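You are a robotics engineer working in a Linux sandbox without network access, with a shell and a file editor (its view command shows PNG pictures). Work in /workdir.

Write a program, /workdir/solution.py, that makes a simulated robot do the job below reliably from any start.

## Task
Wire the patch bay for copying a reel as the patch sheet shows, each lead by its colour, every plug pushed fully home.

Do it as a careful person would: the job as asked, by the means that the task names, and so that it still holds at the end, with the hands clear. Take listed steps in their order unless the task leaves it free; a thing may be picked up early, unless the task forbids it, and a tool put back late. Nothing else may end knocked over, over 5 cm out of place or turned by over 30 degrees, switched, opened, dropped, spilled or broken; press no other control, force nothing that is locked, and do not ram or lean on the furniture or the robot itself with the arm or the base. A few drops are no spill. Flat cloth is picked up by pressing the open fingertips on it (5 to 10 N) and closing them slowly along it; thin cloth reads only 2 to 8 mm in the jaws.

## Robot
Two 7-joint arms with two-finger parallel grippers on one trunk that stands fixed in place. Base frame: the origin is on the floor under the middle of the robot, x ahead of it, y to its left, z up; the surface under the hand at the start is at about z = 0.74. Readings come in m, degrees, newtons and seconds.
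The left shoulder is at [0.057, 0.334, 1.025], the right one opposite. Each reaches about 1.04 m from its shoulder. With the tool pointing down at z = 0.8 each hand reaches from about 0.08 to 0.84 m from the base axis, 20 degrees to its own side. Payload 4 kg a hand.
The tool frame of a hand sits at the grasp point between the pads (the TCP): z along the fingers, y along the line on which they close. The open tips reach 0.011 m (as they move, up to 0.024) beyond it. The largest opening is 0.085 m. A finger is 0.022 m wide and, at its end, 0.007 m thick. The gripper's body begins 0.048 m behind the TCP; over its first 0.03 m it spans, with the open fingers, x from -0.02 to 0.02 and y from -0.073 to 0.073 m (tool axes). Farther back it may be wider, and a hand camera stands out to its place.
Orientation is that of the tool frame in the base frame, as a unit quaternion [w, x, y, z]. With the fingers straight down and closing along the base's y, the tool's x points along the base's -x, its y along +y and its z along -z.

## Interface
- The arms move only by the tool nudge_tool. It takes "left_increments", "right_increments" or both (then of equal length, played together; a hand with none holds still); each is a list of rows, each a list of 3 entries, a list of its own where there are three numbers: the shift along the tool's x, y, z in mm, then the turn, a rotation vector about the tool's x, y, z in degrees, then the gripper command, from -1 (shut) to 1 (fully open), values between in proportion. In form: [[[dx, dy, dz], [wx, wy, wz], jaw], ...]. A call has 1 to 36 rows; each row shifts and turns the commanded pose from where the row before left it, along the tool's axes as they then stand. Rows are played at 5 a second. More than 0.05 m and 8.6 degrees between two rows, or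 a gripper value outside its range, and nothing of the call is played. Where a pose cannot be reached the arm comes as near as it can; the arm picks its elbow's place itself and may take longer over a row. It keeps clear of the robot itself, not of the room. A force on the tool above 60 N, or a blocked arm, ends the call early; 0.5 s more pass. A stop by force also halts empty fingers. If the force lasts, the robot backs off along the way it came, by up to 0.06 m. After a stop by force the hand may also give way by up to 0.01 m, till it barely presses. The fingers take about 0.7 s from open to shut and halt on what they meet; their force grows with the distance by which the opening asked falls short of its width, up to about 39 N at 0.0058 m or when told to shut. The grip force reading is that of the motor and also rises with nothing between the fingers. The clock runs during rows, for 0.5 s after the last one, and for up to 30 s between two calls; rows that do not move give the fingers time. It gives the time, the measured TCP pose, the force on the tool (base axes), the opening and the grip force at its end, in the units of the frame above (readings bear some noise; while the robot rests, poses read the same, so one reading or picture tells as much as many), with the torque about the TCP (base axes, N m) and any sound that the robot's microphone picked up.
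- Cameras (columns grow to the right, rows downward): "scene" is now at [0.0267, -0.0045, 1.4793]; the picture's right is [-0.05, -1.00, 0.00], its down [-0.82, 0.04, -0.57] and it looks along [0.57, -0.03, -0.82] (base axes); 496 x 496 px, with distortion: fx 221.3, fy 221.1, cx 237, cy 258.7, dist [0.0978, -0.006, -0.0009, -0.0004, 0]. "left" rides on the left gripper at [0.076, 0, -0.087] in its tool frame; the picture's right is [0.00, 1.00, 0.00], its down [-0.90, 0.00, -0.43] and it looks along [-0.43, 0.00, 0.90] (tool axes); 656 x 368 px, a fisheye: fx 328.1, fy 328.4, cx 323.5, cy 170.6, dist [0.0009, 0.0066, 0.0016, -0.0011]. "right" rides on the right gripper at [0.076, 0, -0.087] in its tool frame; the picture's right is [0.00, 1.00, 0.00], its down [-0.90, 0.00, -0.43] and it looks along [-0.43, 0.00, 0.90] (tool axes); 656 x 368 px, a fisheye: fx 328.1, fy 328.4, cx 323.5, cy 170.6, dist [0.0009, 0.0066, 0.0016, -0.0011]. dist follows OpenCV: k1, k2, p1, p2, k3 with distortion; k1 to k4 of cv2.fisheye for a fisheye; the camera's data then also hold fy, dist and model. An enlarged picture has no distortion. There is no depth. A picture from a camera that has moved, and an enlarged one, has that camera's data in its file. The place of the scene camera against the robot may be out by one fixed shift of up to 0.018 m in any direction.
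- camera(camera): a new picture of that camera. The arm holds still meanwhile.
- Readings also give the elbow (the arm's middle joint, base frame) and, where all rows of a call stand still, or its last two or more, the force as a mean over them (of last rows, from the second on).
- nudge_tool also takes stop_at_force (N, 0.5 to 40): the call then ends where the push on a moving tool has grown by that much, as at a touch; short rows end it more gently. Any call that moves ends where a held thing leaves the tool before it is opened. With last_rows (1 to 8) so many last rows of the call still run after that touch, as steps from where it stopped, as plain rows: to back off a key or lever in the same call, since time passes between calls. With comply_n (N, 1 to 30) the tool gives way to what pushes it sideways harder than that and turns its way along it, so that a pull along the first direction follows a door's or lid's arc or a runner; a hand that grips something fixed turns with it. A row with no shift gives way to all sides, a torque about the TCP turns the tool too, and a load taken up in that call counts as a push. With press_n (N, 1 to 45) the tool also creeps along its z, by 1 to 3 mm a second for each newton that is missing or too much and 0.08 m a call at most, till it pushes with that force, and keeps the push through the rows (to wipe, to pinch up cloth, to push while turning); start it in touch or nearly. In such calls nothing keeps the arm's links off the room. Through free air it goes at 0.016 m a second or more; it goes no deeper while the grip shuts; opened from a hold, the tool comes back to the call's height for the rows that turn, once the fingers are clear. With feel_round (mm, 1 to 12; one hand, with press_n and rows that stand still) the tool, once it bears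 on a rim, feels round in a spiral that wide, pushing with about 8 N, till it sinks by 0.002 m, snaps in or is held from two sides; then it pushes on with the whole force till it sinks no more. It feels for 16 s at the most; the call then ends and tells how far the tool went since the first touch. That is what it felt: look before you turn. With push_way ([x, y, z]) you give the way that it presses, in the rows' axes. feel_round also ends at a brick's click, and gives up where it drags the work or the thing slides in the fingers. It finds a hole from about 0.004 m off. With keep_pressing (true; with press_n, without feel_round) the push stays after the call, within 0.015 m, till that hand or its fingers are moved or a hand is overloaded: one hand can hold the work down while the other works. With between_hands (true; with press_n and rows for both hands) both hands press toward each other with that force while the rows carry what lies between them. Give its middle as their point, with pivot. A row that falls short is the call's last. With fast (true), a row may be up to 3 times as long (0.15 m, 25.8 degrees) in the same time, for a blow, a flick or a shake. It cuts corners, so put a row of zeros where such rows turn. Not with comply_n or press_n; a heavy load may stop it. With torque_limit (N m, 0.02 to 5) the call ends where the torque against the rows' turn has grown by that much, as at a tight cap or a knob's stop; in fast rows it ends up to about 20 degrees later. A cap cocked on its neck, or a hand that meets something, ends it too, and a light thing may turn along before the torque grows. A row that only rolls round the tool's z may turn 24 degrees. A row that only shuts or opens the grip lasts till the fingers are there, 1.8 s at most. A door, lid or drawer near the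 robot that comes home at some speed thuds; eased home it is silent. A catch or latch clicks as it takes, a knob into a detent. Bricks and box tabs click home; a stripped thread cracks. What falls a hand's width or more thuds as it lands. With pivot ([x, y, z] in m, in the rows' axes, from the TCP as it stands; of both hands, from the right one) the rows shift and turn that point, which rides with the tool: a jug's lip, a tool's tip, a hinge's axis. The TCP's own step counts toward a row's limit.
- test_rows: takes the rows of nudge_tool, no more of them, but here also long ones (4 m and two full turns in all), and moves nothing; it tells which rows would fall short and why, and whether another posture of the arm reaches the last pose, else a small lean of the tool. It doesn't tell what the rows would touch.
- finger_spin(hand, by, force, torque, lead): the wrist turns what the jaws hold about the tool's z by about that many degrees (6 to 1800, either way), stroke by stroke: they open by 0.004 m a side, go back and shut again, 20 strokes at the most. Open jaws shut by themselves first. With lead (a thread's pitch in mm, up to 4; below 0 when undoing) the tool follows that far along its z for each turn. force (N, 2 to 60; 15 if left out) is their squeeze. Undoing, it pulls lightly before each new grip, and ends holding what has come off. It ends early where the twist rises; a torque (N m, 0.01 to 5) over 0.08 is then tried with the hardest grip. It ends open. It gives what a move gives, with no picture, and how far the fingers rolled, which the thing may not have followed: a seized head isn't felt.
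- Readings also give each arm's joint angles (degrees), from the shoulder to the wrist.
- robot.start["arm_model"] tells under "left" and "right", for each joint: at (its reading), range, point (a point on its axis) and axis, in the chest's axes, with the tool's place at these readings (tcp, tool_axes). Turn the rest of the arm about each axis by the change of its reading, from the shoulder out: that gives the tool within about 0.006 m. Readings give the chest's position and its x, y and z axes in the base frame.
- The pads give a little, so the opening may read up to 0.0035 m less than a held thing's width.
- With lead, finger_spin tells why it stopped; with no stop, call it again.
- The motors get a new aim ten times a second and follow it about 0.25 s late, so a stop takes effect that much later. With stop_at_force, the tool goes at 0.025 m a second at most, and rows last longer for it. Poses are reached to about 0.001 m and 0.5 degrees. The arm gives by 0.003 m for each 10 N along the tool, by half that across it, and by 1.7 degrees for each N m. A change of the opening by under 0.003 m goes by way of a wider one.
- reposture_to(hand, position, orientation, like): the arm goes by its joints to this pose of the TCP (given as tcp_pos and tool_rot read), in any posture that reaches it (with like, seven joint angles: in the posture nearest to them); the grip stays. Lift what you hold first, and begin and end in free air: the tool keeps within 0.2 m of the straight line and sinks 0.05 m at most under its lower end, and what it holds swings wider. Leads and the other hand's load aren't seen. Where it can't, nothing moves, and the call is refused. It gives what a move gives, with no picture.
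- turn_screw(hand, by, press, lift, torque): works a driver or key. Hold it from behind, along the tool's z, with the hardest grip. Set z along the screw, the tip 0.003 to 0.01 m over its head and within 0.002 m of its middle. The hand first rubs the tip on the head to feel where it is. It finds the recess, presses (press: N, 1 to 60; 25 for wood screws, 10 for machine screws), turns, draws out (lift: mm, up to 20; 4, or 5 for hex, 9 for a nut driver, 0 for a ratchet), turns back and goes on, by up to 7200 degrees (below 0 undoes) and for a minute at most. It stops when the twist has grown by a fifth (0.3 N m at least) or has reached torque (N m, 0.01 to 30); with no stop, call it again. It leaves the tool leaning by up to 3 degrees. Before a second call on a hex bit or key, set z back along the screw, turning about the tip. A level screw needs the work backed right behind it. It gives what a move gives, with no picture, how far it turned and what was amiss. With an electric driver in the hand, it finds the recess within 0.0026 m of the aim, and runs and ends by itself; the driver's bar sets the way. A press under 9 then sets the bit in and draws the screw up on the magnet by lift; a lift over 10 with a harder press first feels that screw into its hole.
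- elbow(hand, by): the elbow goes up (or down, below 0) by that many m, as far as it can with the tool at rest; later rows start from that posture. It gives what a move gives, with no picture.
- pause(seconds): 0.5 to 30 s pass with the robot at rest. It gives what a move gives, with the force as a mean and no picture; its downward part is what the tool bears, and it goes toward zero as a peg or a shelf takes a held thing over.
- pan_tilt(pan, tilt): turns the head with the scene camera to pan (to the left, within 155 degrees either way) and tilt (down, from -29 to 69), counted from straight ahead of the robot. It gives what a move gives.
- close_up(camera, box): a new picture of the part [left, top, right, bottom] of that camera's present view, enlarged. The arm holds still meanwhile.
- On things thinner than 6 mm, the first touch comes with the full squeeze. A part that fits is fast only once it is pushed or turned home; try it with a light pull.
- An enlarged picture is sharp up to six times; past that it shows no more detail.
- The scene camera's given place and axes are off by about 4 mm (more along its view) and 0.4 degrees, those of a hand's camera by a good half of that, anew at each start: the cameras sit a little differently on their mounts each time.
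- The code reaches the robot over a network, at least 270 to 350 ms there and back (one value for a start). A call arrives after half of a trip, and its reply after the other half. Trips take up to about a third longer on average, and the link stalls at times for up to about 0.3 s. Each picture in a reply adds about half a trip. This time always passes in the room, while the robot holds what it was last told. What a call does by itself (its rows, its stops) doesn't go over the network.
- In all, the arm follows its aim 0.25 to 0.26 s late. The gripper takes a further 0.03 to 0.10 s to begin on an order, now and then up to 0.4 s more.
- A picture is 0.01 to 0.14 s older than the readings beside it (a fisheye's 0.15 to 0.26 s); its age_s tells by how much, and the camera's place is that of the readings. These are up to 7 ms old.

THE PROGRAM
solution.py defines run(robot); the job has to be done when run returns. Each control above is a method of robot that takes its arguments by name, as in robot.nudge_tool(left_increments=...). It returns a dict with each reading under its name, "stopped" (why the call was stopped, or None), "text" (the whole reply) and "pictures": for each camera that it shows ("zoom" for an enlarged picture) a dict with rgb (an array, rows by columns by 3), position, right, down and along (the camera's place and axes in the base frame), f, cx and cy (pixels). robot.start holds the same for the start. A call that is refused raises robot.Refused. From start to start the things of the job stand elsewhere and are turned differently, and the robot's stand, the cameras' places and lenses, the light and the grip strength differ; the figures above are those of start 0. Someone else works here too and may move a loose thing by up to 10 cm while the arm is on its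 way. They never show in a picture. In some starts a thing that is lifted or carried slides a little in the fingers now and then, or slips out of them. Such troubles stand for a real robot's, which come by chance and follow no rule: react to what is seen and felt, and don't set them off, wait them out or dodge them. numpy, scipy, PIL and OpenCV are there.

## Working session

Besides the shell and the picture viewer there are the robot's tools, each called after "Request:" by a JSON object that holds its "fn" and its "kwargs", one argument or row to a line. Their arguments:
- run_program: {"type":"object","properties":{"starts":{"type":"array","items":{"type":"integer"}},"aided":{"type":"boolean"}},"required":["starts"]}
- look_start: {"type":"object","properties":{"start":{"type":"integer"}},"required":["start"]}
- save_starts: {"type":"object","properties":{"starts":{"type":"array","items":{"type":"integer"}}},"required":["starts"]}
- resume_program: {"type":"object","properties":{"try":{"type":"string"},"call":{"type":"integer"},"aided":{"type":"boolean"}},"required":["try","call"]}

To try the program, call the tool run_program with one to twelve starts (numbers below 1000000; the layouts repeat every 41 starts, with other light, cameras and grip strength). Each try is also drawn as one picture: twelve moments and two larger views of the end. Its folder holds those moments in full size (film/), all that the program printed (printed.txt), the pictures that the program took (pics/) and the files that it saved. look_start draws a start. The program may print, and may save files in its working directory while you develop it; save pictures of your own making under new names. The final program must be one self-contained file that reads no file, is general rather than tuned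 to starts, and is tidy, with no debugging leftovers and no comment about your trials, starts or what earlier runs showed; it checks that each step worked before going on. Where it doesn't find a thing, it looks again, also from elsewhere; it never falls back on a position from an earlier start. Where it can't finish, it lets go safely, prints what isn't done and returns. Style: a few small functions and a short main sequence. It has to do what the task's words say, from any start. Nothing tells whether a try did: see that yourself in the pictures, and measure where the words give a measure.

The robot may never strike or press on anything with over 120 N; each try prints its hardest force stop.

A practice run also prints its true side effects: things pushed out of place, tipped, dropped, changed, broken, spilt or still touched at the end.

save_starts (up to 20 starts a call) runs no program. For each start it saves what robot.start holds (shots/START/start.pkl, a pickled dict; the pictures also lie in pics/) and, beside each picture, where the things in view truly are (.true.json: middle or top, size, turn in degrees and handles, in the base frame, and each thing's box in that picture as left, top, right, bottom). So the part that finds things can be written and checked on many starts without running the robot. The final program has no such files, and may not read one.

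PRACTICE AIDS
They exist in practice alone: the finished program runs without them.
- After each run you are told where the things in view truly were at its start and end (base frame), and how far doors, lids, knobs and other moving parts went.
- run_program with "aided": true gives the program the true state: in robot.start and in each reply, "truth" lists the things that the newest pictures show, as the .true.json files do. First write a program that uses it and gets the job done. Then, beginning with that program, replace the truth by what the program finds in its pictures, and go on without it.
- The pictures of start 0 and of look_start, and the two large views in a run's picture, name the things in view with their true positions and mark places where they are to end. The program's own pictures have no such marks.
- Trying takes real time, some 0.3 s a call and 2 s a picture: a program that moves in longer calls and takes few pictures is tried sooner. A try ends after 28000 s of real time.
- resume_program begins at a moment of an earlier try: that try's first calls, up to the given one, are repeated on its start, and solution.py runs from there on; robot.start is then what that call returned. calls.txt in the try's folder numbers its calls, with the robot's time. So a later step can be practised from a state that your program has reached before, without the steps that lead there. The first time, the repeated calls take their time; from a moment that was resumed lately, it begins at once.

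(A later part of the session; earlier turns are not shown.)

```bash
cd /workdir && cat mk.sh && wc -l src/*.py dev.py && cat src/a_head.py src/c_robot.py
```

```text
#!/bin/bash
# mk.sh [extra python lines]: development build
cd /workdir
(cat src/*.py; echo; echo '_TRACE="survey scan inspect search take put_down plug_in insert sweep lay_anew advance check".split()'; cat dev.py; echo "$1") > solution.py
python -m py_compile solution.py
  155 src/a_head.py
  283 src/b_vision.py
  174 src/c_robot.py
   98 src/d_plan.py
  490 src/e_job.py
  140 dev.py
 1340 total
"""Wire the patch bay as the patch sheet shows.

A lead's first plug is gripped at a slant and pushed home, and on the way its second plug is
laid down in front of the bay. That one is gripped from above and pushed home with the hand
almost level. Lengths are in metres and angles in degrees.
"""
from collections import namedtuple
from contextlib import suppress
from itertools import product

import cv2
import numpy as np
from scipy.ndimage import map_coordinates
from scipy.optimize import least_squares, minimize
from scipy.spatial.transform import Rotation

TABLE_Z = 0.74
UP = np.array([0.0, 0.0, 1.0])

# The bay: its height, the spacing of its sockets, and the radius of the ring round each.
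BAY_HEIGHT, COLUMN_GAP, ROW_GAP, RING = 0.05, 0.047, 0.060, 0.009
SOCKETS = np.array([[(0.5 - row) * ROW_GAP, (2.5 - column) * COLUMN_GAP, 0.0]
                    for row in range(2) for column in range(6)])
BAY_OUTLINE = ((-0.075, 0.075), (-0.150, 0.168))

# A plug: the lengths of its pin, barrel and strain relief, and its radii.
PIN, BARREL, RELIEF = 0.030, 0.034, 0.012
PIN_RADIUS, BARREL_RADIUS, CORD_RADIUS = 0.0031, 0.0075, 0.0023

# The sheet: its size and lean, and its diagram's width and lower and upper edge.
SHEET_WIDTH, SHEET_HEIGHT, SHEET_LEAN = 0.42, 0.297, 30.0
DIAGRAM = (0.395, 0.116, 0.262)

# Each lead's log(red/green) and log(blue/green) against the grey of the table.
HUES = {"red": (1.1, -0.1), "blue": (-0.37, 0.44), "yellow": (0.10, -0.75),
        "green": (-0.52, -0.41), "white": (0.0, 0.0)}

# The robot: its jaws' opening, a height above all on the table, and an arm's joints at rest.
FULL_OPENING, CLEAR_Z = 0.085, TABLE_Z + 0.36
REST_JOINTS = [-88, 23, -65, 85, 3, 93, 113]
SHOULDER, HAND_LENGTH, WRIST_SPAN = np.array([0.057, 0.334, 1.025]), 0.31, (0.28, 0.732)

# The hand's headings, dips and distances for its first looks at the bay.
CALIBRATION_VIEWS = [(10, 45, 0.27), (90, 65, 0.31), (70, 60, 0.23), (180, 115, 0.28), (180, 115, 0.20)]

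# The hand's tilts against a plug, below zero with the camera on the side of the cord. The slant
# suits every socket, the steep ones only those at the bay's front and ends.
SLANT, STEEP = 30, (-78, -68, -58)

# Where, from the barrel's middle, a plug can be gripped: on the barrel, the pin or the strain relief.
ON_BARREL, ON_PIN, ON_RELIEF = 0.0, 0.035, -0.031

# How far behind the bay's middle the hands may go; the stands are beyond that.
REAR = 0.14

# The strip of table in front of the bay, and the way over it (to the side of the socket,
# height) on which a hanging lead lays its lower plug down.
STRIP = -0.175
LAYING = [(0.13, 0.485), (0.13, 0.42), (0.07, 0.39), (0.01, 0.32), (-0.01, 0.24)]

# Where, from the bay, a hand looks for lost plugs, and how many setbacks a lead may have.
SEARCH_PLACES = [(x, y) for y in (0.3, 0.18, 0.42, 0.06) for x in (-0.17, -0.05, 0.07)]
PATIENCE = 15

# Where a pin feels for its socket.
PECKS = [(a * 0.0018, 0.0, 0.0) for a in (0, 1, -1, 2, -2, 3, -3, 4, -4)]
PECKS[3:3] = [(0.0, 0.0015, 0.0), (0.0, -0.0015, 0.0)]

# The ways in which a pin sweeps cords off its socket, from straight out over the bay's edge.
SWEEPS = [0, 35, -35, 0]

# A socket, the heading of the plug in it, and whether that is the first plug of its lead.
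Target = namedtuple("Target", "socket heading first")


class Plug(namedtuple("Plug", "centre axis score")):
    """The middle of a plug's barrel, the way its pin points, and how well it was seen."""

    @property
    def heading(self):
        return np.degrees(np.arctan2(self.axis[1], self.axis[0]))

    @property
    def dip(self):
        return np.degrees(np.arcsin(-self.axis[2]))

    @property
    def tip(self):
        return self.centre + (BARREL / 2 + PIN) * self.axis


class Pose(namedtuple("Pose", "position heading dip bank", defaults=[0.0])):
    """A pose of the tool. It points along direction(heading, dip), with the camera on top at
    dip 0 and on the side of the heading at dip 90, and is then banked about the heading."""

    LEVEL = np.array([[0, 0, 1], [0, -1, 0], [1, 0, 0]])

    @classmethod
    def of(cls, position, axes):
        heading, bank, dip = Rotation.from_matrix(axes @ cls.LEVEL).as_euler("ZXY", degrees=True)
        return cls(position, heading, dip, bank)

    @property
    def axes(self):
        turn = Rotation.from_euler("ZXY", [self.heading, self.bank, self.dip], degrees=True)
        return turn.as_matrix() @ self.LEVEL

    def shifted(self, shift):
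        return self._replace(position=self.position + shift)

    def raised(self, height):
        return self.shifted(height * UP)

    def withdrawn(self, distance):
        return self.shifted(-distance * self.axes[:, 2])


class Trouble(Exception):
    """A step did not work out."""


def turn_z(angle):
    c, s = np.cos(np.radians(angle)), np.sin(np.radians(angle))
    return np.array([[c, -s, 0.0], [s, c, 0.0], [0.0, 0.0, 1.0]])


def direction(heading, dip=0.0):
    """The unit vector at a heading about z, pointing below the horizontal by dip."""
    h, d = np.broadcast_arrays(np.radians(heading), np.radians(dip))
    return np.stack([np.cos(h) * np.cos(d), np.sin(h) * np.cos(d), -np.sin(d)], axis=-1)


def wrap(angle):
    return (angle + 180) % 360 - 180


def unit(vector):
    return vector / np.maximum(np.linalg.norm(vector, axis=-1, keepdims=True), 1e-9)


def lattice(xs, ys, zs):
    return np.stack(np.meshgrid(xs, ys, zs), axis=-1).reshape(-1, 3)


class Place:
    """Where an upright thing stands and how it is turned."""

    def __init__(self, x, y, z, turn):
        self.origin, self.turn, self.axes = np.array([x, y, z]), turn, turn_z(turn)

    def to_base(self, points):
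        return self.origin + np.asarray(points) @ self.axes.T

    def to_own(self, points):
        return (np.asarray(points) - self.origin) @ self.axes


# ---------------------------------------------------------------- the robot

class Camera:
    """One of the robot's cameras, with what has been learnt about its mount and colour cast."""

    def __init__(self, robot, name):
        self.robot, self.name = robot, name
        self.correction, self.grey = np.zeros(6), np.zeros(2)
        self.refresh()

    def refresh(self):
        self.lens = self.robot.camera(camera=self.name)["pictures"][self.name]
        self.position = self.lens["position"]
        self.axes = np.column_stack([self.lens[k] for k in ("right", "down", "along")])

    def look(self, point, radius):
        """An enlarged view of what lies within that radius of the point."""
        lens, (height, width) = self.lens, self.lens["rgb"].shape[:2]
        seen = (point - self.position) @ self.axes + radius * direction([45, 135, 225, 315]) * 2 ** 0.5
        off = np.linalg.norm(seen[:, :2], axis=1)
        angle = np.arctan2(off, seen[:, 2])
        if lens.get("model") != "fisheye":
            angle = np.tan(np.minimum(angle, 1.1))
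        pixels = [lens["cx"], lens["cy"]] + (lens["f"] * angle / off)[:, None] * seen[:, :2]
        low = np.clip(pixels.min(axis=0), 0, [width - 40, height - 40])
        high = np.clip(pixels.max(axis=0), low + 40, [width, height])
        reply = self.robot.close_up(camera=self.name, box=[int(v) for v in (*low, *high)])
        return View(reply["pictures"]["zoom"], self.correction, self.grey)


class Hand:
    """One arm with its gripper and camera."""

    def __init__(self, robot, side):
        self.robot, self.side, self.sign = robot, side, 1 if side == "left" else -1
        self.reading, self.sounds = robot.pause(seconds=0.5), ""
        self.opening, self.parked = self.read("gripper_width"), False
        self.camera, self.bay, self.hold, self.offset = Camera(robot, side), None, None, 0.0
        pose = self.pose()
        self.mount = (self.camera.position - pose.position) @ pose.axes, pose.axes.T @ self.camera.axes

    def read(self, name):
        return self.reading[f"{self.side}_{name}"]

    def pose(self):
        """The pose of the point midway between the pads."""
        w, x, y, z = self.read("tool_rot")
        axes = Rotation.from_quat([x, y, z, w]).as_matrix()
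        return Pose.of(self.read("tcp_pos") + self.offset * axes[:, 1], axes)

    def height(self):
        return self.pose().position[2]

    def holds(self):
        return self.opening == 0 and self.read("gripper_width") > 0.002

    def jaw(self):
        return float(np.clip(2 * self.opening / FULL_OPENING - 1, -1, 1))

    def between(self, poses, step, turn):
        """Poses at most that far apart on the way from the first of these through the others,
        with the headings kept within the turn that the wrist can cover."""
        middle = -40 * self.sign
        stations = [np.r_[pose.position, middle + wrap(pose.heading - middle), pose.dip, pose.bank] for pose in poses]
        for start, change in zip(stations, np.diff(stations, axis=0)):
            count = int(max(np.linalg.norm(change[:3]) / step, np.abs(change[3:]).sum() / turn)) + 1
            for station in start + np.arange(1, count + 1)[:, None] / count * change:
                yield Pose(station[:3], *station[3:])

    def rows(self, poses, step, turn=8.4):
        last, rows = self.pose(), []
        for pose in self.between([last, *poses], step, turn):
            axes = last.axes
            spin = Rotation.from_matrix(axes.T @ pose.axes).as_rotvec(degrees=True)
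            rows.append([(1000 * (pose.position - last.position) @ axes).tolist(), spin.tolist(), self.jaw()])
            last = pose
        return rows

    def spans(self, *poses):
        """Whether, all along the way, the wrist is neither too near to the shoulder nor too far from it."""
        shoulder = SHOULDER * [1, self.sign, 1]
        return all(WRIST_SPAN[0] < np.linalg.norm(pose.withdrawn(HAND_LENGTH).position - shoulder) < WRIST_SPAN[1]
                   for pose in (poses[0], *self.between(poses, 0.1, 30)))

    def reaches(self, *poses):
        rows = {f"{self.side}_increments": self.rows(poses, 0.3, 90)}
        with suppress(self.robot.Refused):
            return self.spans(*poses) and "short" not in self.robot.test_rows(**rows)["text"]
        return False

    def play(self, rows, **stops):
        """Play the rows; tells whether they were stopped."""
        self.parked = False
        for first in range(0, len(rows), 36):
            self.reading = self.robot.nudge_tool(**{f"{self.side}_increments": rows[first:first + 36]}, **stops)
            self.sounds += self.reading.get("heard") or ""
            if self.reading["stopped"]:
                return True
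        return False

    def move(self, *poses, step=0.04, **stops):
        """Go through free air by way of the poses."""
        stopped = self.play(self.rows(poses, step), **stops)
        if stopped or np.linalg.norm(self.pose().position - poses[-1].position) > 0.015:
            raise Trouble(f"the {self.side} hand did not get where it was sent")

    def carry(self, *poses):
        """Move slowly, and stop if a cord catches on something."""
        self.move(*poses, stop_at_force=6)

    def settle(self, pose):
        """Go to a pose near by and take out what error is left."""
        for _ in range(3):
            self.play(self.rows([pose], 0.02))
            if np.linalg.norm((self.pose().position - pose.position) * [1, 1, 0.5]) < 0.0005:
                break

    def press(self, rise, force):
        """Go up or down slowly until the push has grown by that force."""
        self.play(self.rows([self.pose().raised(rise)], 0.002), stop_at_force=force)

    def nudge(self, shift):
        self.play(self.rows([self.pose().shifted(shift)], 0.005))

    def lift_elbow(self):
        """Bring a low elbow up and away from the robot's mast."""
        rise = SHOULDER[2] + 0.15 - self.read("elbow")[2]
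        if rise > 0.02:
            with suppress(self.robot.Refused):
                self.reading = self.robot.elbow(hand=self.side, by=float(rise))

    def grip(self, opening):
        """Set the jaws; gives the opening that they reach."""
        self.opening = opening
        self.play([[[0, 0, 0], [0, 0, 0], self.jaw()]])
        return self.read("gripper_width")

    def look(self, point, radius):
        pose, (place, axes) = self.pose(), self.mount
        self.camera.position, self.camera.axes = pose.position + pose.axes @ place, pose.axes @ axes
        return self.camera.look(point, radius)

    def viewpoint(self, point, heading, dip, distance):
        """The pose at which the camera faces the point from that distance."""
        pose, (place, axes) = Pose(point, heading, dip), self.mount
        return pose.shifted(-pose.axes @ (place + distance * axes[:, 2]))

    def withdraw(self):
        """Draw the open fingers back; a low wrist goes up as well, to keep away from the shoulder."""
        pose = self.pose().withdrawn(0.07)
        with suppress(Trouble):
            self.move(pose if pose.dip > 50 else pose._replace(dip=50).raised(0.02), step=0.025)

    def park(self):
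        """Go up and out to the side, where the head's camera sees past the arm."""
        rest = Pose(np.array([0.35, 0.5 * self.sign, CLEAR_Z]), -90 * self.sign, 70)
        orientation = np.roll(Rotation.from_matrix(rest.axes).as_quat(), 1).tolist()
        self.opening = max(self.opening, 0.03)
        for x in (min(self.pose().position[0], 0.47), 0.62, 0.4, 0.55):
            if self.parked:
                return
            (_, y, z), heading, dip, _ = self.pose()
            self.play(self.rows([Pose(np.array([x, y, max(z, CLEAR_Z)]), heading, max(dip, 70))], 0.04))
            if self.height() > CLEAR_Z - 0.12:
                try:
                    self.reading = self.robot.reposture_to(hand=self.side, position=rest.position.tolist(),
                                                           orientation=orientation, like=REST_JOINTS)
                except self.robot.Refused:
                    self.play(self.rows([rest], 0.04))
                self.parked = np.linalg.norm(self.pose().position - rest.position) < 0.05
        if not self.parked:
            raise Trouble(f"the {self.side} hand cannot get out of the way")
```

```bash
cd /workdir && cat src/d_plan.py
```

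```text
# ---------------------------------------------------------------- grips

class Hold(namedtuple("Hold", "tilt tip")):
    """How a plug lies in the hand: the hand's tilt against it, and its tip in the tool's axes."""

    @classmethod
    def usual(cls, tilt, along=ON_BARREL):
        """The hold near the pads' ends that the fingertips get when they touch the table."""
        sin, cos, sign = abs(np.sin(np.radians(tilt))), np.cos(np.radians(tilt)), np.sign(tilt)
        ahead = 0.024 * cos + 0.011 * sin - 0.010 - along + BARREL / 2 + PIN
        below = 0.024 * sin + 0.011 * abs(cos) - BARREL_RADIUS
        return cls(tilt, np.array([sign * (ahead * sin - below * cos), 0.0, ahead * cos + below * sin]))

    def pose(self, point, heading, dip, bank=0.0):
        """The hand's pose when the tip is at the point and the pin along direction(heading, dip)."""
        if self.tilt < 0:
            heading, dip = heading + 180, 180 - dip
        pose = Pose(point, heading, dip + self.tilt, bank)
        return pose.shifted(-pose.axes @ self.tip)


class Grip(namedtuple("Grip", "plug tilt along bank opening aside")):
    """A way to set the open fingers round a plug."""

    @property
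    def hold(self):
        return Hold.usual(self.tilt, self.along)

    @property
    def pose(self):
        pose = self.hold.pose(self.plug.tip, self.plug.heading, self.plug.dip, self.bank)
        return pose.shifted(self.aside * pose.axes[:, 1])


def plug_balls(plug):
    """A plug and the start of its cord as balls (x, y, z, radius)."""
    parts = [(a, BARREL_RADIUS) for a in np.linspace(-0.013, 0.013, 7)]
    parts += [(BARREL / 2 + a, PIN_RADIUS) for a in np.linspace(0.004, PIN - 0.003, 6)]
    parts += [(-BARREL / 2 - a, 0.004 if a < RELIEF else CORD_RADIUS) for a in np.arange(0.004, 0.03, 0.005)]
    along, radius = np.array(parts).T
    return np.column_stack([plug.centre + along[:, None] * plug.axis, radius])


def balls(points, radius):
    return np.column_stack([points.reshape(-1, 3), np.full(points.size // 3, radius)])


def bay_balls(bay):
    (front, back), (right, left) = BAY_OUTLINE
    inside = lattice(np.linspace(front + 0.004, back - 0.004, 16), np.linspace(right + 0.004, left - 0.004, 32),
                     np.linspace(0.006 - BAY_HEIGHT, -0.004, 5))
    return balls(bay.to_base(inside), 0.004)


def at_end(socket, side):
    """Whether the socket is the last of its row to the left (1) or the right (-1)."""
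    return side * SOCKETS[socket][1] > 2 * COLUMN_GAP


def comes_from_end(hold, socket):
    """A level hand cannot pass over the near row, so it comes to the far row from the bay's end."""
    return hold.tilt != SLANT and socket < 6


def clearance(pose, opening, obstacles):
    """The least distance between the hand and the balls."""
    pad = opening / 2
    boxes = np.array([[-0.011, pad, -0.013, 0.011, pad + 0.007, 0.024],      # pad
                      [-0.009, pad, -0.013, 0.009, pad + 0.013, 0.014],      # finger
                      [-0.015, pad, -0.024, 0.015, pad + 0.024, -0.012],     # knuckle
                      [-0.020, pad, -0.035, 0.020, pad + 0.036, -0.024],     # links
                      [-0.020, 0.0, -0.100, 0.020, 0.072, -0.035],           # body
                      [-0.055, 0.0, -0.122, 0.000, 0.020, -0.085],           # connector
                      [0.000, 0.0, -0.170, 0.100, 0.046, -0.084],            # cameras
                      [-0.048, 0.0, -0.360, 0.048, 0.048, -0.100]])          # wrist
    own = (obstacles[:, :3] - pose.position) @ pose.axes
    own[:, 1] = np.abs(own[:, 1])
    outside = np.maximum(boxes[:, None, :3] - own, own - boxes[:, None, 3:])
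    return (np.linalg.norm(np.maximum(outside, 0), axis=2) - obstacles[:, 3]).min()


def roomiest(grip, obstacles):
    """The room for the hand, and the grip, with the opening and shift that leave the most."""
    obstacles = np.vstack([obstacles, plug_balls(grip.plug)])
    jaws = [(0.022, 0.0), (0.020, 0.0), (0.020, 0.001), (0.020, -0.001)]
    if grip.along != ON_BARREL:
        jaws += [(0.020, 0.004), (0.020, -0.004), (0.015, 0.0), (0.015, 0.002), (0.015, -0.002)]
    grips = [grip._replace(opening=opening, aside=aside) for opening, aside in jaws]
    return max(((round(min(clearance(grip.pose, grip.opening, obstacles), 0.003), 4), grip) for grip in grips),
               key=lambda option: option[0])


def over(pose):
    """A pose well above this one, and nearer to the robot if this one is far off."""
    x, _, z = pose.position
    return pose.shifted([min(0.66 - x, 0.0), 0.0, np.clip(CLEAR_Z - z, 0.0, 0.13)])
```

```bash
cd /workdir && cat src/e_job.py
```

```text
# ---------------------------------------------------------------- the job

class Job:
    """The robot, and what is known about the things on the table."""

    def __init__(self, robot):
        self.robot = robot
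        self.hands = [Hand(robot, "left"), Hand(robot, "right")]
        self.filled, self.setbacks, self.misses = {}, dict.fromkeys(HUES, 0), []

    def park(self, but=None):
        for hand in self.hands:
            if hand is not but:
                hand.park()

    def survey(self):
        """Find the bay, learn the cameras' mounts from it, and read the sheet."""
        self.park()
        self.robot.pan_tilt(pan=0, tilt=52)
        self.head = Camera(self.robot, "scene")
        for x, y in ((0.6, -0.02), (0.6, 0.25), (0.6, -0.3), (0.8, 0.0), (0.4, 0.0)):
            around = np.array([x, y, TABLE_Z + BAY_HEIGHT])
            view = self.head.look(around, 0.28)
            rough = find_bay(view, around, 0.3)
            if rough is not None:
                break
        else:
            raise Trouble("the patch bay is not in sight")
        self.head.grey = np.median(view.tones()[1], axis=(0, 1))
        for hand in self.hands:
            self.calibrate(hand, rough)
        self.bay = self.hands[0].bay
        self.level = self.bay.origin[2] - BAY_HEIGHT + BARREL_RADIUS
        spread = np.r_[[1e-5] * 4, [0.01] * 3, [0.005] * 3]
        self.head.correction = fit_bay_and_camera([(view.picture, ring_pixels(view, rough))], self.bay, spread)[1]
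        for x, y, radius in ((0.16, -0.27, 0.33), (0.16, -0.1, 0.4), (0.16, 0.27, 0.33), (0.16, -0.4, 0.4)):
            found = read_sheet(self.head.look(self.bay.to_base([x, y, 0.08]), radius))
            if found:
                self.sheet, self.wiring = found
                return
        raise Trouble("the patch sheet cannot be read")

    def calibrate(self, hand, bay):
        """Learn how the hand's camera is mounted, and where it sees the bay and the fingers."""
        spread, sightings = np.r_[0.02, 0.02, 1e-5, 3, [0.003] * 3, [0.005] * 3], []
        point = bay.to_base([-0.02, 0.07 * hand.sign, 0.0])
        hand.grip(FULL_OPENING)
        for heading, dip, distance in CALIBRATION_VIEWS:
            with suppress(Trouble):
                hand.move(hand.viewpoint(point, bay.turn - heading * hand.sign, dip, distance))
            view = hand.look(point, 0.15) if sightings else hand.look(bay.origin, 0.19)
            if not sightings:
                seen, hand.camera.grey = find_bay(view, bay.origin, 0.2) or bay, np.median(view.tones()[1], axis=(0, 1))
            rings = nearby_ring_pixels(view, seen)
            shows_both_ends = {0, 5} <= {socket % 6 for socket in rings}
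            if len(rings) >= 4 and (sightings or shows_both_ends):
                sightings.append((view.picture, rings))
                seen, hand.camera.correction = fit_bay_and_camera(sightings, bay, spread)
        if len(sightings) < 2:
            raise Trouble(f"the {hand.side} camera cannot make out the sockets")
        hand.grip(0.0)
        hand.bay, hand.offset = seen, slit_offset(hand.look(hand.pose().position, 0.03), hand.pose())
        hand.park()

    def seated(self, socket):
        return Plug(self.bay.to_base(SOCKETS[socket]) + BARREL / 2 * UP, -UP, 1.0)

    def empty_sockets(self, colour):
        return [socket for socket in self.wiring[colour] if socket not in self.filled]

    def half_done(self, colour):
        return len(self.empty_sockets(colour)) == 1

    def first_socket(self, colour):
        return next(socket for socket in self.wiring[colour] if socket in self.filled)

    def next_socket(self, hand, colour):
        """The far socket comes first, unless it is at the end of the bay away from the hand."""
        sockets = self.empty_sockets(colour)
        return sockets[-1] if at_end(sockets[0], -hand.sign) else sockets[0]

    def is_loose(self, plug, colour):
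        """Whether what the head's camera sees is neither a seated plug nor behind the bay."""
        ray = unit(plug.centre - self.head.position)
        seated = [self.seated(k).centre for k in self.filled if self.filled[k] == colour]
        return (-0.3 < self.bay.to_own(plug.centre)[0] < REAR
                and all(np.linalg.norm(np.cross(p - plug.centre, ray)) > 0.014 for p in seated))

    def scan(self):
        """Note where the head's camera sees loose plugs."""
        self.park()
        self.loose = {colour: [] for colour in HUES}
        for y in (0.0, 0.33, -0.33):
            point = self.bay.to_base([-0.07, y, -BAY_HEIGHT])
            view = self.head.look(point, 0.22)
            for colour in HUES:
                plugs = Search([view], colour, point).plugs([self.level], [0], 0.4)
                self.loose[colour] = distinct(self.loose[colour] + [p for p in plugs if self.is_loose(p, colour)])

    def rested(self, plug):
        """The plug as it must lie at its height: flat, or propped on its tip if it seems to be."""
        rise = plug.centre[2] - self.level
        if rise < 0.003:
            return Plug(plug.centre - rise * UP, direction(plug.heading), plug.score)
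        dip = np.degrees(np.arcsin(min((rise + BARREL_RADIUS - PIN_RADIUS) / (BARREL / 2 + PIN), 1.0)))
        return plug._replace(axis=direction(plug.heading, dip)) if abs(dip - plug.dip) < 18 else plug

    def inspect(self, point):
        """Look at what lies round that point from two places, and note the plugs there."""
        x, y, _ = self.bay.to_own(point)
        below = self.bay.to_base([min(x + 0.03, REAR - 0.1), y, -BAY_HEIGHT])
        hand = max(self.hands, key=lambda hand: hand.sign * below[1])
        self.park(but=hand)
        hand.opening, views = FULL_OPENING, []
        for shift in (0.0, -0.09):
            aim = np.r_[np.clip(below[0], 0.42, 0.68) + shift, below[1] + 0.015 * hand.sign, below[2]]
            pose = hand.viewpoint(aim, -90 * hand.sign, 65, 0.31)
            with suppress(Trouble):
                hand.move(*([pose.raised(0.1)] if hand.parked else []), pose)
            views.append(hand.look(point, 0.09))
        seen = {}
        for colour in HUES:
            search = Search(views, colour, point)
            plugs = search.plugs(self.level + np.arange(0, 0.11, 0.004), [-25, 0, 25, 50, 75], 0.55)
            seen[colour] = [plug for plug in map(search.refine, map(self.rested, plugs)) if plug.score > 0.65 and all(
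                np.linalg.norm((self.seated(k).centre - plug.centre)[:2]) > 0.012 for k in self.filled)]
            afar = [plug for plug in self.loose[colour] if np.linalg.norm(plug.centre - point) > 0.06]
            self.loose[colour] = distinct(seen[colour] + afar)
        return seen

    def uprights(self, but=None):
        """The seated plugs, the sheet and what stands behind the bay, as balls."""
        rear = lattice([REAR + 0.005], np.arange(-0.7, 0.7, 0.025), np.arange(-0.04, 0.23, 0.025))
        sheet = on_sheet(self.sheet, np.linspace(-0.5, 0.5, 21)[:, None] * SHEET_WIDTH,
                         np.linspace(0, SHEET_HEIGHT, 15))
        return np.vstack([balls(self.bay.to_base(rear), 0.012), balls(sheet, 0.015),
                          *(plug_balls(self.seated(k)) for k in self.filled if k != but)])

    def grips(self, plug, ways):
        """The grips of those (tilt, along) that a hand can take, as (cost, hand, grip). Each costs
        more the tighter it is among loose plugs, and the more often it has failed."""
        fixtures = np.vstack([bay_balls(self.bay), self.uprights()])
        others = [other for plugs in self.loose.values() for other in plugs
                  if other.score > 0.75 and np.linalg.norm(other.centre - plug.centre) > 0.01]
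        obstacles = np.vstack([fixtures, *map(plug_balls, others)])
        for rank, (tilt, along) in enumerate(ways):
            for hand, bank in product(self.hands, (0, 7, -7) if plug.dip == 0 else (0,)):
                grip = Grip(plug, tilt, along, bank, 0.022, 0.0)
                slant_suits = plug.dip == 0 and abs(wrap(plug.heading + 90 * hand.sign)) < 80
                if (slant_suits if tilt == SLANT else 45 < grip.pose.dip < 135) and hand.spans(over(grip.pose), grip.pose):
                    room, grip = roomiest(grip, obstacles)
                    misses = sum(np.linalg.norm(grip.pose.position - miss) < 0.008 for miss in self.misses)
                    cost = (0.2 * rank + abs(bank) / 5 + 400 * (0.003 - room) + 20 * (room < 0.0005) + 3 * misses
                            + 2 * (1 - plug.score) + plug.centre[0] - hand.sign * plug.centre[1])
                    if clearance(grip.pose, grip.opening, fixtures) > 0.001:
                        yield cost, hand, grip

    def mouth(self, hand, hold, target):
        """The pose that holds the pin's tip at the mouth of the socket."""
        return hold.pose(hand.bay.to_base(SOCKETS[target.socket]), target.heading, 90)

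    def targets(self, hand, hold, socket, first):
        """The best sides from which the hand can push a plug into the socket, past the other plugs."""
        obstacles, options = self.uprights(but=socket), []
        turns = (5, -5, 15, -15, 25, -25, 35, -35)
        if comes_from_end(hold, socket):
            turns = (78, 84, 72, 90, 66) if at_end(socket, hand.sign) else ()
        for rank, turn in enumerate(turns):
            target = Target(socket, self.bay.turn + 180 - turn * hand.sign, first)
            mouth = self.mouth(hand, hold, target)
            room = min(clearance(mouth.raised(-PIN), 0.024, obstacles), 0.01)
            if room > 0.001 and hand.spans(mouth.raised(0.075), mouth.raised(-PIN)):
                options.append((rank / 4000 - room, target))
        return [target for _, target in sorted(options)[:3:2]]

    def nearest_way(self, hand, start, way):
        """The way on from the start, shifted sideways as far as the hand's reach demands."""
        for shift in sorted(np.arange(-0.09, 0.2, 0.03), key=lambda shift: abs(shift - 0.001)):
            shifted = [pose.shifted([0.0, shift * hand.sign, 0.0]) for pose in way]
            if hand.spans(*start, *shifted):
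                break
        return shifted

    def way_to_lay(self, hand, hold, start, socket):
        """The poses that lift a lead by the held plug and lay its other plug down on the strip,
        to the hand's side of the socket and beyond the bay's corner."""
        heading, y = self.bay.turn - 85 * hand.sign, SOCKETS[socket][1]
        y += hand.sign * np.clip(0.07 - hand.sign * y, 0.0, 0.1)
        ahead = (0.08 + BARREL / 2 + PIN) * direction(heading)
        way = self.nearest_way(hand, [], [
            hold.pose(self.bay.to_base([STRIP, y + aside * hand.sign, height - BAY_HEIGHT]) + ahead, heading, 0)
            for aside, height in LAYING])
        return [over(start), way[0].shifted([0.0, start.position[1] - way[0].position[1], 0.0]), *way]

    def way_to_socket(self, hand, hold, start, target):
        """The poses that stand the held plug upright over its socket, or over the bay's end beside it."""
        way = self.way_to_lay(hand, hold, start, target.socket) if target.first else [start.raised(0.1)]
        beside = self.bay.axes[:, 1] * 0.06 * hand.sign * comes_from_end(hold, target.socket)
        front = self.bay.to_base([STRIP + 0.02, SOCKETS[target.socket][1], 0.09]) + beside
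        front = hold.pose(front, target.heading, 90 if hold.tilt == SLANT else 40)
        hover = self.mouth(hand, hold, target).raised(0.075).shifted(beside)
        return way + self.nearest_way(hand, way[-1:], [front]) + [hover]

    def options(self, colour, plugs):
        """What a hand might do with one of the plugs, as (cost, hand, grip, socket); with no
        socket, the plug is only moved to a better place."""
        second = self.half_done(colour)
        for plug in plugs:
            for cost, hand, grip in self.grips(plug, product((*STEEP, SLANT) if second else (SLANT,), [ON_BARREL])):
                if cost < 20:
                    yield cost + 8 * (second and grip.tilt == SLANT), hand, grip, self.next_socket(hand, colour)
            upright = np.clip(80 - plug.dip, 50, 110) * (-1 if second else 1)
            for cost, hand, grip in self.grips(plug, product((upright, -upright), (ON_BARREL, ON_PIN, ON_RELIEF))):
                yield cost + 6, hand, grip, None

    def plan(self, colour, plugs, limit):
        """The cheapest (hand, grip, target) under the limit that the arm can carry out, or None."""
        for cost, hand, grip, socket in sorted(self.options(colour, plugs), key=lambda option: option[0]):
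            targets = [None] if socket is None else self.targets(hand, grip.hold, socket, not self.half_done(colour))
            for target in targets:
                way = [over(grip.pose), grip.pose]
                if target:
                    way += self.way_to_socket(hand, grip.hold, grip.pose, target)
                    way.append(self.mouth(hand, grip.hold, target).raised(-PIN))
                if cost < limit and hand.spans(*way):
                    self.park(but=hand)
                    if hand.reaches(*way):
                        return hand, grip, target
        return None

    def search(self, colour):
        """Look over the table with the hands' cameras until a plug of that colour shows."""
        for sign, (x, y) in product((1, -1), SEARCH_PLACES):
            if self.inspect(self.bay.to_base([x, y * sign, -BAY_HEIGHT]))[colour]:
                return

    def find(self, colour, limit):
        """A plan for a loose plug of that colour, or None."""
        wanted = len(self.empty_sockets(colour))
        if self.setbacks[colour] >= 3 and wanted == 2 and len(self.loose[colour]) < 2:
            self.search(colour)
        looked, plugs = [], []
        for rough in self.loose[colour][:3]:
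            if len(plugs) < wanted and all(np.linalg.norm(rough.centre - point) > 0.05 for point in looked):
                looked.append(rough.centre)
                plugs = distinct(plugs + self.inspect(rough.centre)[colour])
        return self.plan(colour, plugs[:wanted], limit)

    def take(self, hand, grip, colour):
        """Go down to the plug, see that it is still there, and grip it."""
        hand.opening = grip.opening + 0.015
        hand.move(over(grip.pose), grip.pose.raised(0.045))
        now = Search([hand.look(grip.plug.centre, 0.05)], colour, grip.plug.centre).refine(grip.plug)
        if now.score < 0.5 or np.linalg.norm(now.centre - grip.plug.centre) > 0.005:
            raise Trouble(f"the {colour} plug has moved")
        if now.dip == 0 and now.score > 0.8:
            grip = grip._replace(plug=now)
        hand.opening = grip.opening
        hand.settle(grip.pose.raised(0.018))
        hand.press(-0.021 if now.dip == 0 else -0.019, 3)
        width, pose = hand.grip(0.0), hand.pose()
        if not (0.012 if grip.along == ON_BARREL else 0.003) < width < 0.0165:
            hand.grip(grip.opening + 0.004)
            raise Trouble(f"the {hand.side} hand has no clean grip on the {colour} plug")
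        hand.hold = Hold(grip.tilt, (grip.plug.tip - pose.position) @ pose.axes * [1, 0, 1])

    def spots(self, hand, colour):
        """Where on the strip the held plug may be laid with its cord trailing, best first: pointing
        away from the lead's seated plug, or else where a slanting hand can take it."""
        pose, tilt = hand.pose(), hand.hold.tilt
        y = self.bay.to_own(pose.position)[1]
        if self.half_done(colour):
            foot = np.array([BAY_OUTLINE[0][0], SOCKETS[self.first_socket(colour)][1], -BAY_HEIGHT])
            socket = self.next_socket(hand, colour)
            side = np.sign((SOCKETS[socket][1] if socket < 6 else y) - foot[1]) or hand.sign
            headings = np.outer([side, -side], [120, 130, 112, 140]).ravel()
            places, tilt = [(foot + 0.21 * direction(heading), heading) for heading in headings], STEEP[0]
        else:
            side = hand.sign if tilt == SLANT or abs(y) > 0.2 else -np.sign(tilt * wrap(pose.heading))
            places, tilt = [([x, side * np.clip(side * y - ahead, -0.12, 0.25), -BAY_HEIGHT], -80 * side)
                            for ahead in (0.12, 0.17, 0.07, 0.02, -0.05, -0.12) for x in (STRIP + 0.01, -0.11)], SLANT
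        others = [plug.centre for other in HUES if other != colour for plug in self.loose[other][:2]] + [np.zeros(3)]
        spots = []
        for rank, (tip, heading) in enumerate(places):
            axis = direction(self.bay.turn + heading)
            centre = self.bay.to_base(tip) - (BARREL / 2 + PIN) * axis + BARREL_RADIUS * UP
            room = min(np.linalg.norm(others - centre, axis=1).min(), 0.08)
            spots.append(Plug(centre, axis, room - 0.002 * rank))
        return (spot for spot in sorted(spots, key=lambda spot: -spot.score) if any(self.grips(spot, [(tilt, ON_BARREL)])))

    def put_down(self, hand, colour):
        """Lay the held plug on a free part of the strip, or failing that on what is under it."""
        hand.press(0.04, 25)
        for spot in self.spots(hand, colour):
            down = hand.hold.pose(spot.tip + 0.022 * UP, spot.heading, 10)
            way = [over(hand.pose()), down.shifted(-0.06 * spot.axis).raised(0.07), down]
            if hand.reaches(*way):
                with suppress(Trouble):
                    hand.carry(*way)
                break
        hand.press(TABLE_Z + 0.01 - hand.height(), 3)

    def touch(self, hand, mouth, offset, above, below):
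        """Lower the pin beside the socket's middle until it meets something; gives its height there."""
        hand.settle(mouth.raised(above).shifted(turn_z(mouth.heading) @ offset))
        hand.press(-above - below, 7)
        return hand.height() - mouth.position[2]

    def socket_error(self, hand, socket):
        """How far from their expected places the hand's camera now sees the sockets near that one."""
        places = hand.bay.to_base(SOCKETS)
        view = hand.look(places[socket], 0.075)
        errors = [view.at_height(pixel, places[k][2]) - places[k] for k, pixel in ring_pixels(view, hand.bay).items()
                  if np.linalg.norm(places[k] - places[socket]) < 0.11]
        return np.median(errors or [np.zeros(3)], axis=0)

    def sweep(self, hand, mouth, socket, angle):
        """Push what cords lie on the socket out over the bay's edge with the pin."""
        way, length = (-direction(mouth.heading + angle), 0.055) if socket < 6 else (-direction(angle), 0.085)
        low = mouth.raised(0.002)
        with suppress(Trouble):
            hand.carry(low.shifted(-0.012 * way).raised(0.012), low.shifted(-0.012 * way), low.shifted(length * way))
        hand.move(low.raised(0.002), step=0.01)

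    def find_socket(self, hand, mouth):
        """Peck round the socket until the pin sinks into it."""
        for offset in PECKS:
            hand.nudge(0.004 * UP)
            height = self.touch(hand, mouth, offset, 0.004, 0.014)
            if height < -0.008:
                return
            if height < -0.005 and offset != PECKS[0]:
                break
        raise Trouble("the pin does not find its socket")

    def snaps(self, hand):
        """Push the plug down in steps, giving way sideways; tells whether it snapped home."""
        hand.press(-0.012, 9)
        for _ in range(10):
            force = np.array(hand.read("force"))
            if force[2] > (16 if "snap" in hand.sounds else 27):
                break
            hand.nudge(np.r_[0.00015 * force[:2], -0.004])
        hand.nudge(0.00025 * max(hand.read("force")[2], 0) * UP)
        return "snap" in hand.sounds

    def grip_in_socket(self, hand, pose, widest):
        """Grip a plug that stands in a socket."""
        hand.settle(pose)
        if not 0.012 < hand.grip(0.0) < widest:
            hand.grip(0.026)
            raise Trouble("the plug in the socket cannot be gripped cleanly")

    def insert(self, hand, target):
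        """Push the held plug home. If it stops short, grip it afresh, or clear the cords away."""
        error = np.zeros(3)
        for angle in [None, *SWEEPS]:
            hand.sounds, mouth = "", self.mouth(hand, hand.hold, target).shifted(error)
            surface = mouth.raised(self.touch(hand, mouth, (0.0, 0.007, 0.0), 0.016, 0.018))
            if abs(surface.position[2] - mouth.position[2]) > 0.015 or not hand.holds():
                raise Trouble("the plug has slid in the jaws")
            if angle is None:
                error = self.socket_error(hand, target.socket)
                surface = surface.shifted(error)
            else:
                self.sweep(hand, surface, target.socket, angle)
            self.find_socket(hand, surface)
            if self.snaps(hand):
                return
            short = np.clip(hand.height() - surface.position[2] + PIN, 0.003, 0.02)
            hand.grip(0.021)
            hand.hold = Hold.usual(hand.hold.tilt)
            mouth = self.mouth(hand, hand.hold, target).shifted(error)
            self.grip_in_socket(hand, mouth.raised(short + 0.002 - PIN), 0.021)
            if angle is None and self.snaps(hand):
                return
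            hand.press(mouth.position[2] + 0.016 - hand.height(), 25)
        raise Trouble("the plug does not go home")

    def plug_in(self, hand, target, colour):
        """Carry the held plug to its socket and push it home."""
        *way, last = self.way_to_socket(hand, hand.hold, hand.pose(), target)
        hand.move(*way, step=0.016)
        hand.carry(last)
        hand.lift_elbow()
        hand.carry(last.raised(-0.055), self.mouth(hand, hand.hold, target).raised(0.02))
        self.insert(hand, target)
        self.filled[target.socket] = colour
        hand.opening = 0.026

    def let_go(self, hand, colour):
        """Put down what the hand still holds, open it and draw it back."""
        if hand.holds():
            self.put_down(hand, colour)
        hand.grip(max(hand.opening, 0.026))
        hand.withdraw()

    def fetch(self, colour, hand, grip, target):
        """Bring a loose plug into its socket, or at least to a better place."""
        try:
            self.misses.append(grip.pose.position)
            self.take(hand, grip, colour)
            if target is None:
                raise Trouble(f"the {colour} plug had to be moved first")
            self.plug_in(hand, target, colour)
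            self.misses.pop()
        finally:
            self.let_go(hand, colour)

    def plan_anew(self, socket, turn_about):
        """A hand that can draw the plug out of that socket, its way out, and its target."""
        hold = Hold.usual(SLANT)
        hands = sorted(self.hands, key=lambda hand: -hand.sign * self.seated(socket).centre[1], reverse=turn_about)
        for hand in hands:
            for target in self.targets(hand, hold, socket, True):
                home = self.mouth(hand, hold, target).raised(-PIN)
                out = [home, *self.way_to_socket(hand, hold, home, target)[:-4:-1]]
                if hand.reaches(home.withdrawn(0.08).raised(0.1), *out, *self.way_to_socket(hand, hold, out[-1], target)):
                    return hand, out, target
        raise Trouble(f"no hand reaches socket {socket}")

    def draw_out(self, hand, home):
        """Pull the gripped plug out of its socket; if it jams, push it home again."""
        for _ in range(3):
            hand.press(home.position[2] + PIN + 0.01 - hand.height(), 30)
            if hand.height() > home.position[2] + PIN:
                return
            hand.nudge(np.r_[0.00015 * np.array(hand.read("force")[:2]), 0.002])
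        self.snaps(hand)
        hand.grip(0.026)
        raise Trouble("the plug jams in its socket")

    def lay_anew(self, colour):
        """Draw out the one plug of a lead that is in, lay the lead out, and plug it in again."""
        self.park()
        hand, (home, *out), target = self.plan_anew(self.first_socket(colour), self.setbacks[colour] % 3 == 2)
        hand.opening, hand.hold = 0.022, Hold.usual(SLANT)
        try:
            hand.move(home.withdrawn(0.08).raised(0.1), home.withdrawn(0.08))
            hand.carry(home)
            self.grip_in_socket(hand, home, 0.0158)
            self.draw_out(hand, home)
            del self.filled[target.socket]
            hand.carry(*out, *self.way_to_lay(hand, hand.hold, out[-1], target.socket)[:2])
            self.plug_in(hand, target, colour)
        finally:
            self.let_go(hand, colour)

    def next_lead(self):
        """The unfinished lead to go on with: one that is half done, else the one that lies nearest;
        after some setbacks the others come first."""
        def rank(colour):
            nearest = min([plug.centre[0] for plug in self.loose[colour][:2]] + [9])
            return self.setbacks[colour] // 6, not self.half_done(colour), colour == "white", nearest

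        self.scan()
        return min((colour for colour in HUES if self.empty_sockets(colour) and self.setbacks[colour] < PATIENCE),
                   key=rank, default=None)

    def advance(self, colour):
        """Get one more plug of that lead in."""
        plan = self.find(colour, 12 if self.half_done(colour) and self.setbacks[colour] % 4 != 3 else np.inf)
        if plan:
            self.fetch(colour, *plan)
        elif self.half_done(colour):
            self.setbacks[colour] += 1
            self.lay_anew(colour)
        else:
            self.setbacks[colour] += 2
            raise Trouble(f"no {colour} plug can be found that a hand can grip")


def run(robot):
    job = Job(robot)
    try:
        job.survey()
        while colour := job.next_lead():
            try:
                job.advance(colour)
            except Trouble as trouble:
                print("Trying again:", trouble)
                job.setbacks[colour] += 1
    except Trouble as trouble:
        print("Giving up:", trouble)
        with suppress(Trouble):
            job.park()
    unfinished = [colour for colour in HUES if list(job.filled.values()).count(colour) < 2]
    print(f"Not plugged in: {', '.join(unfinished)}" if unfinished else "The bay is wired.")
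```

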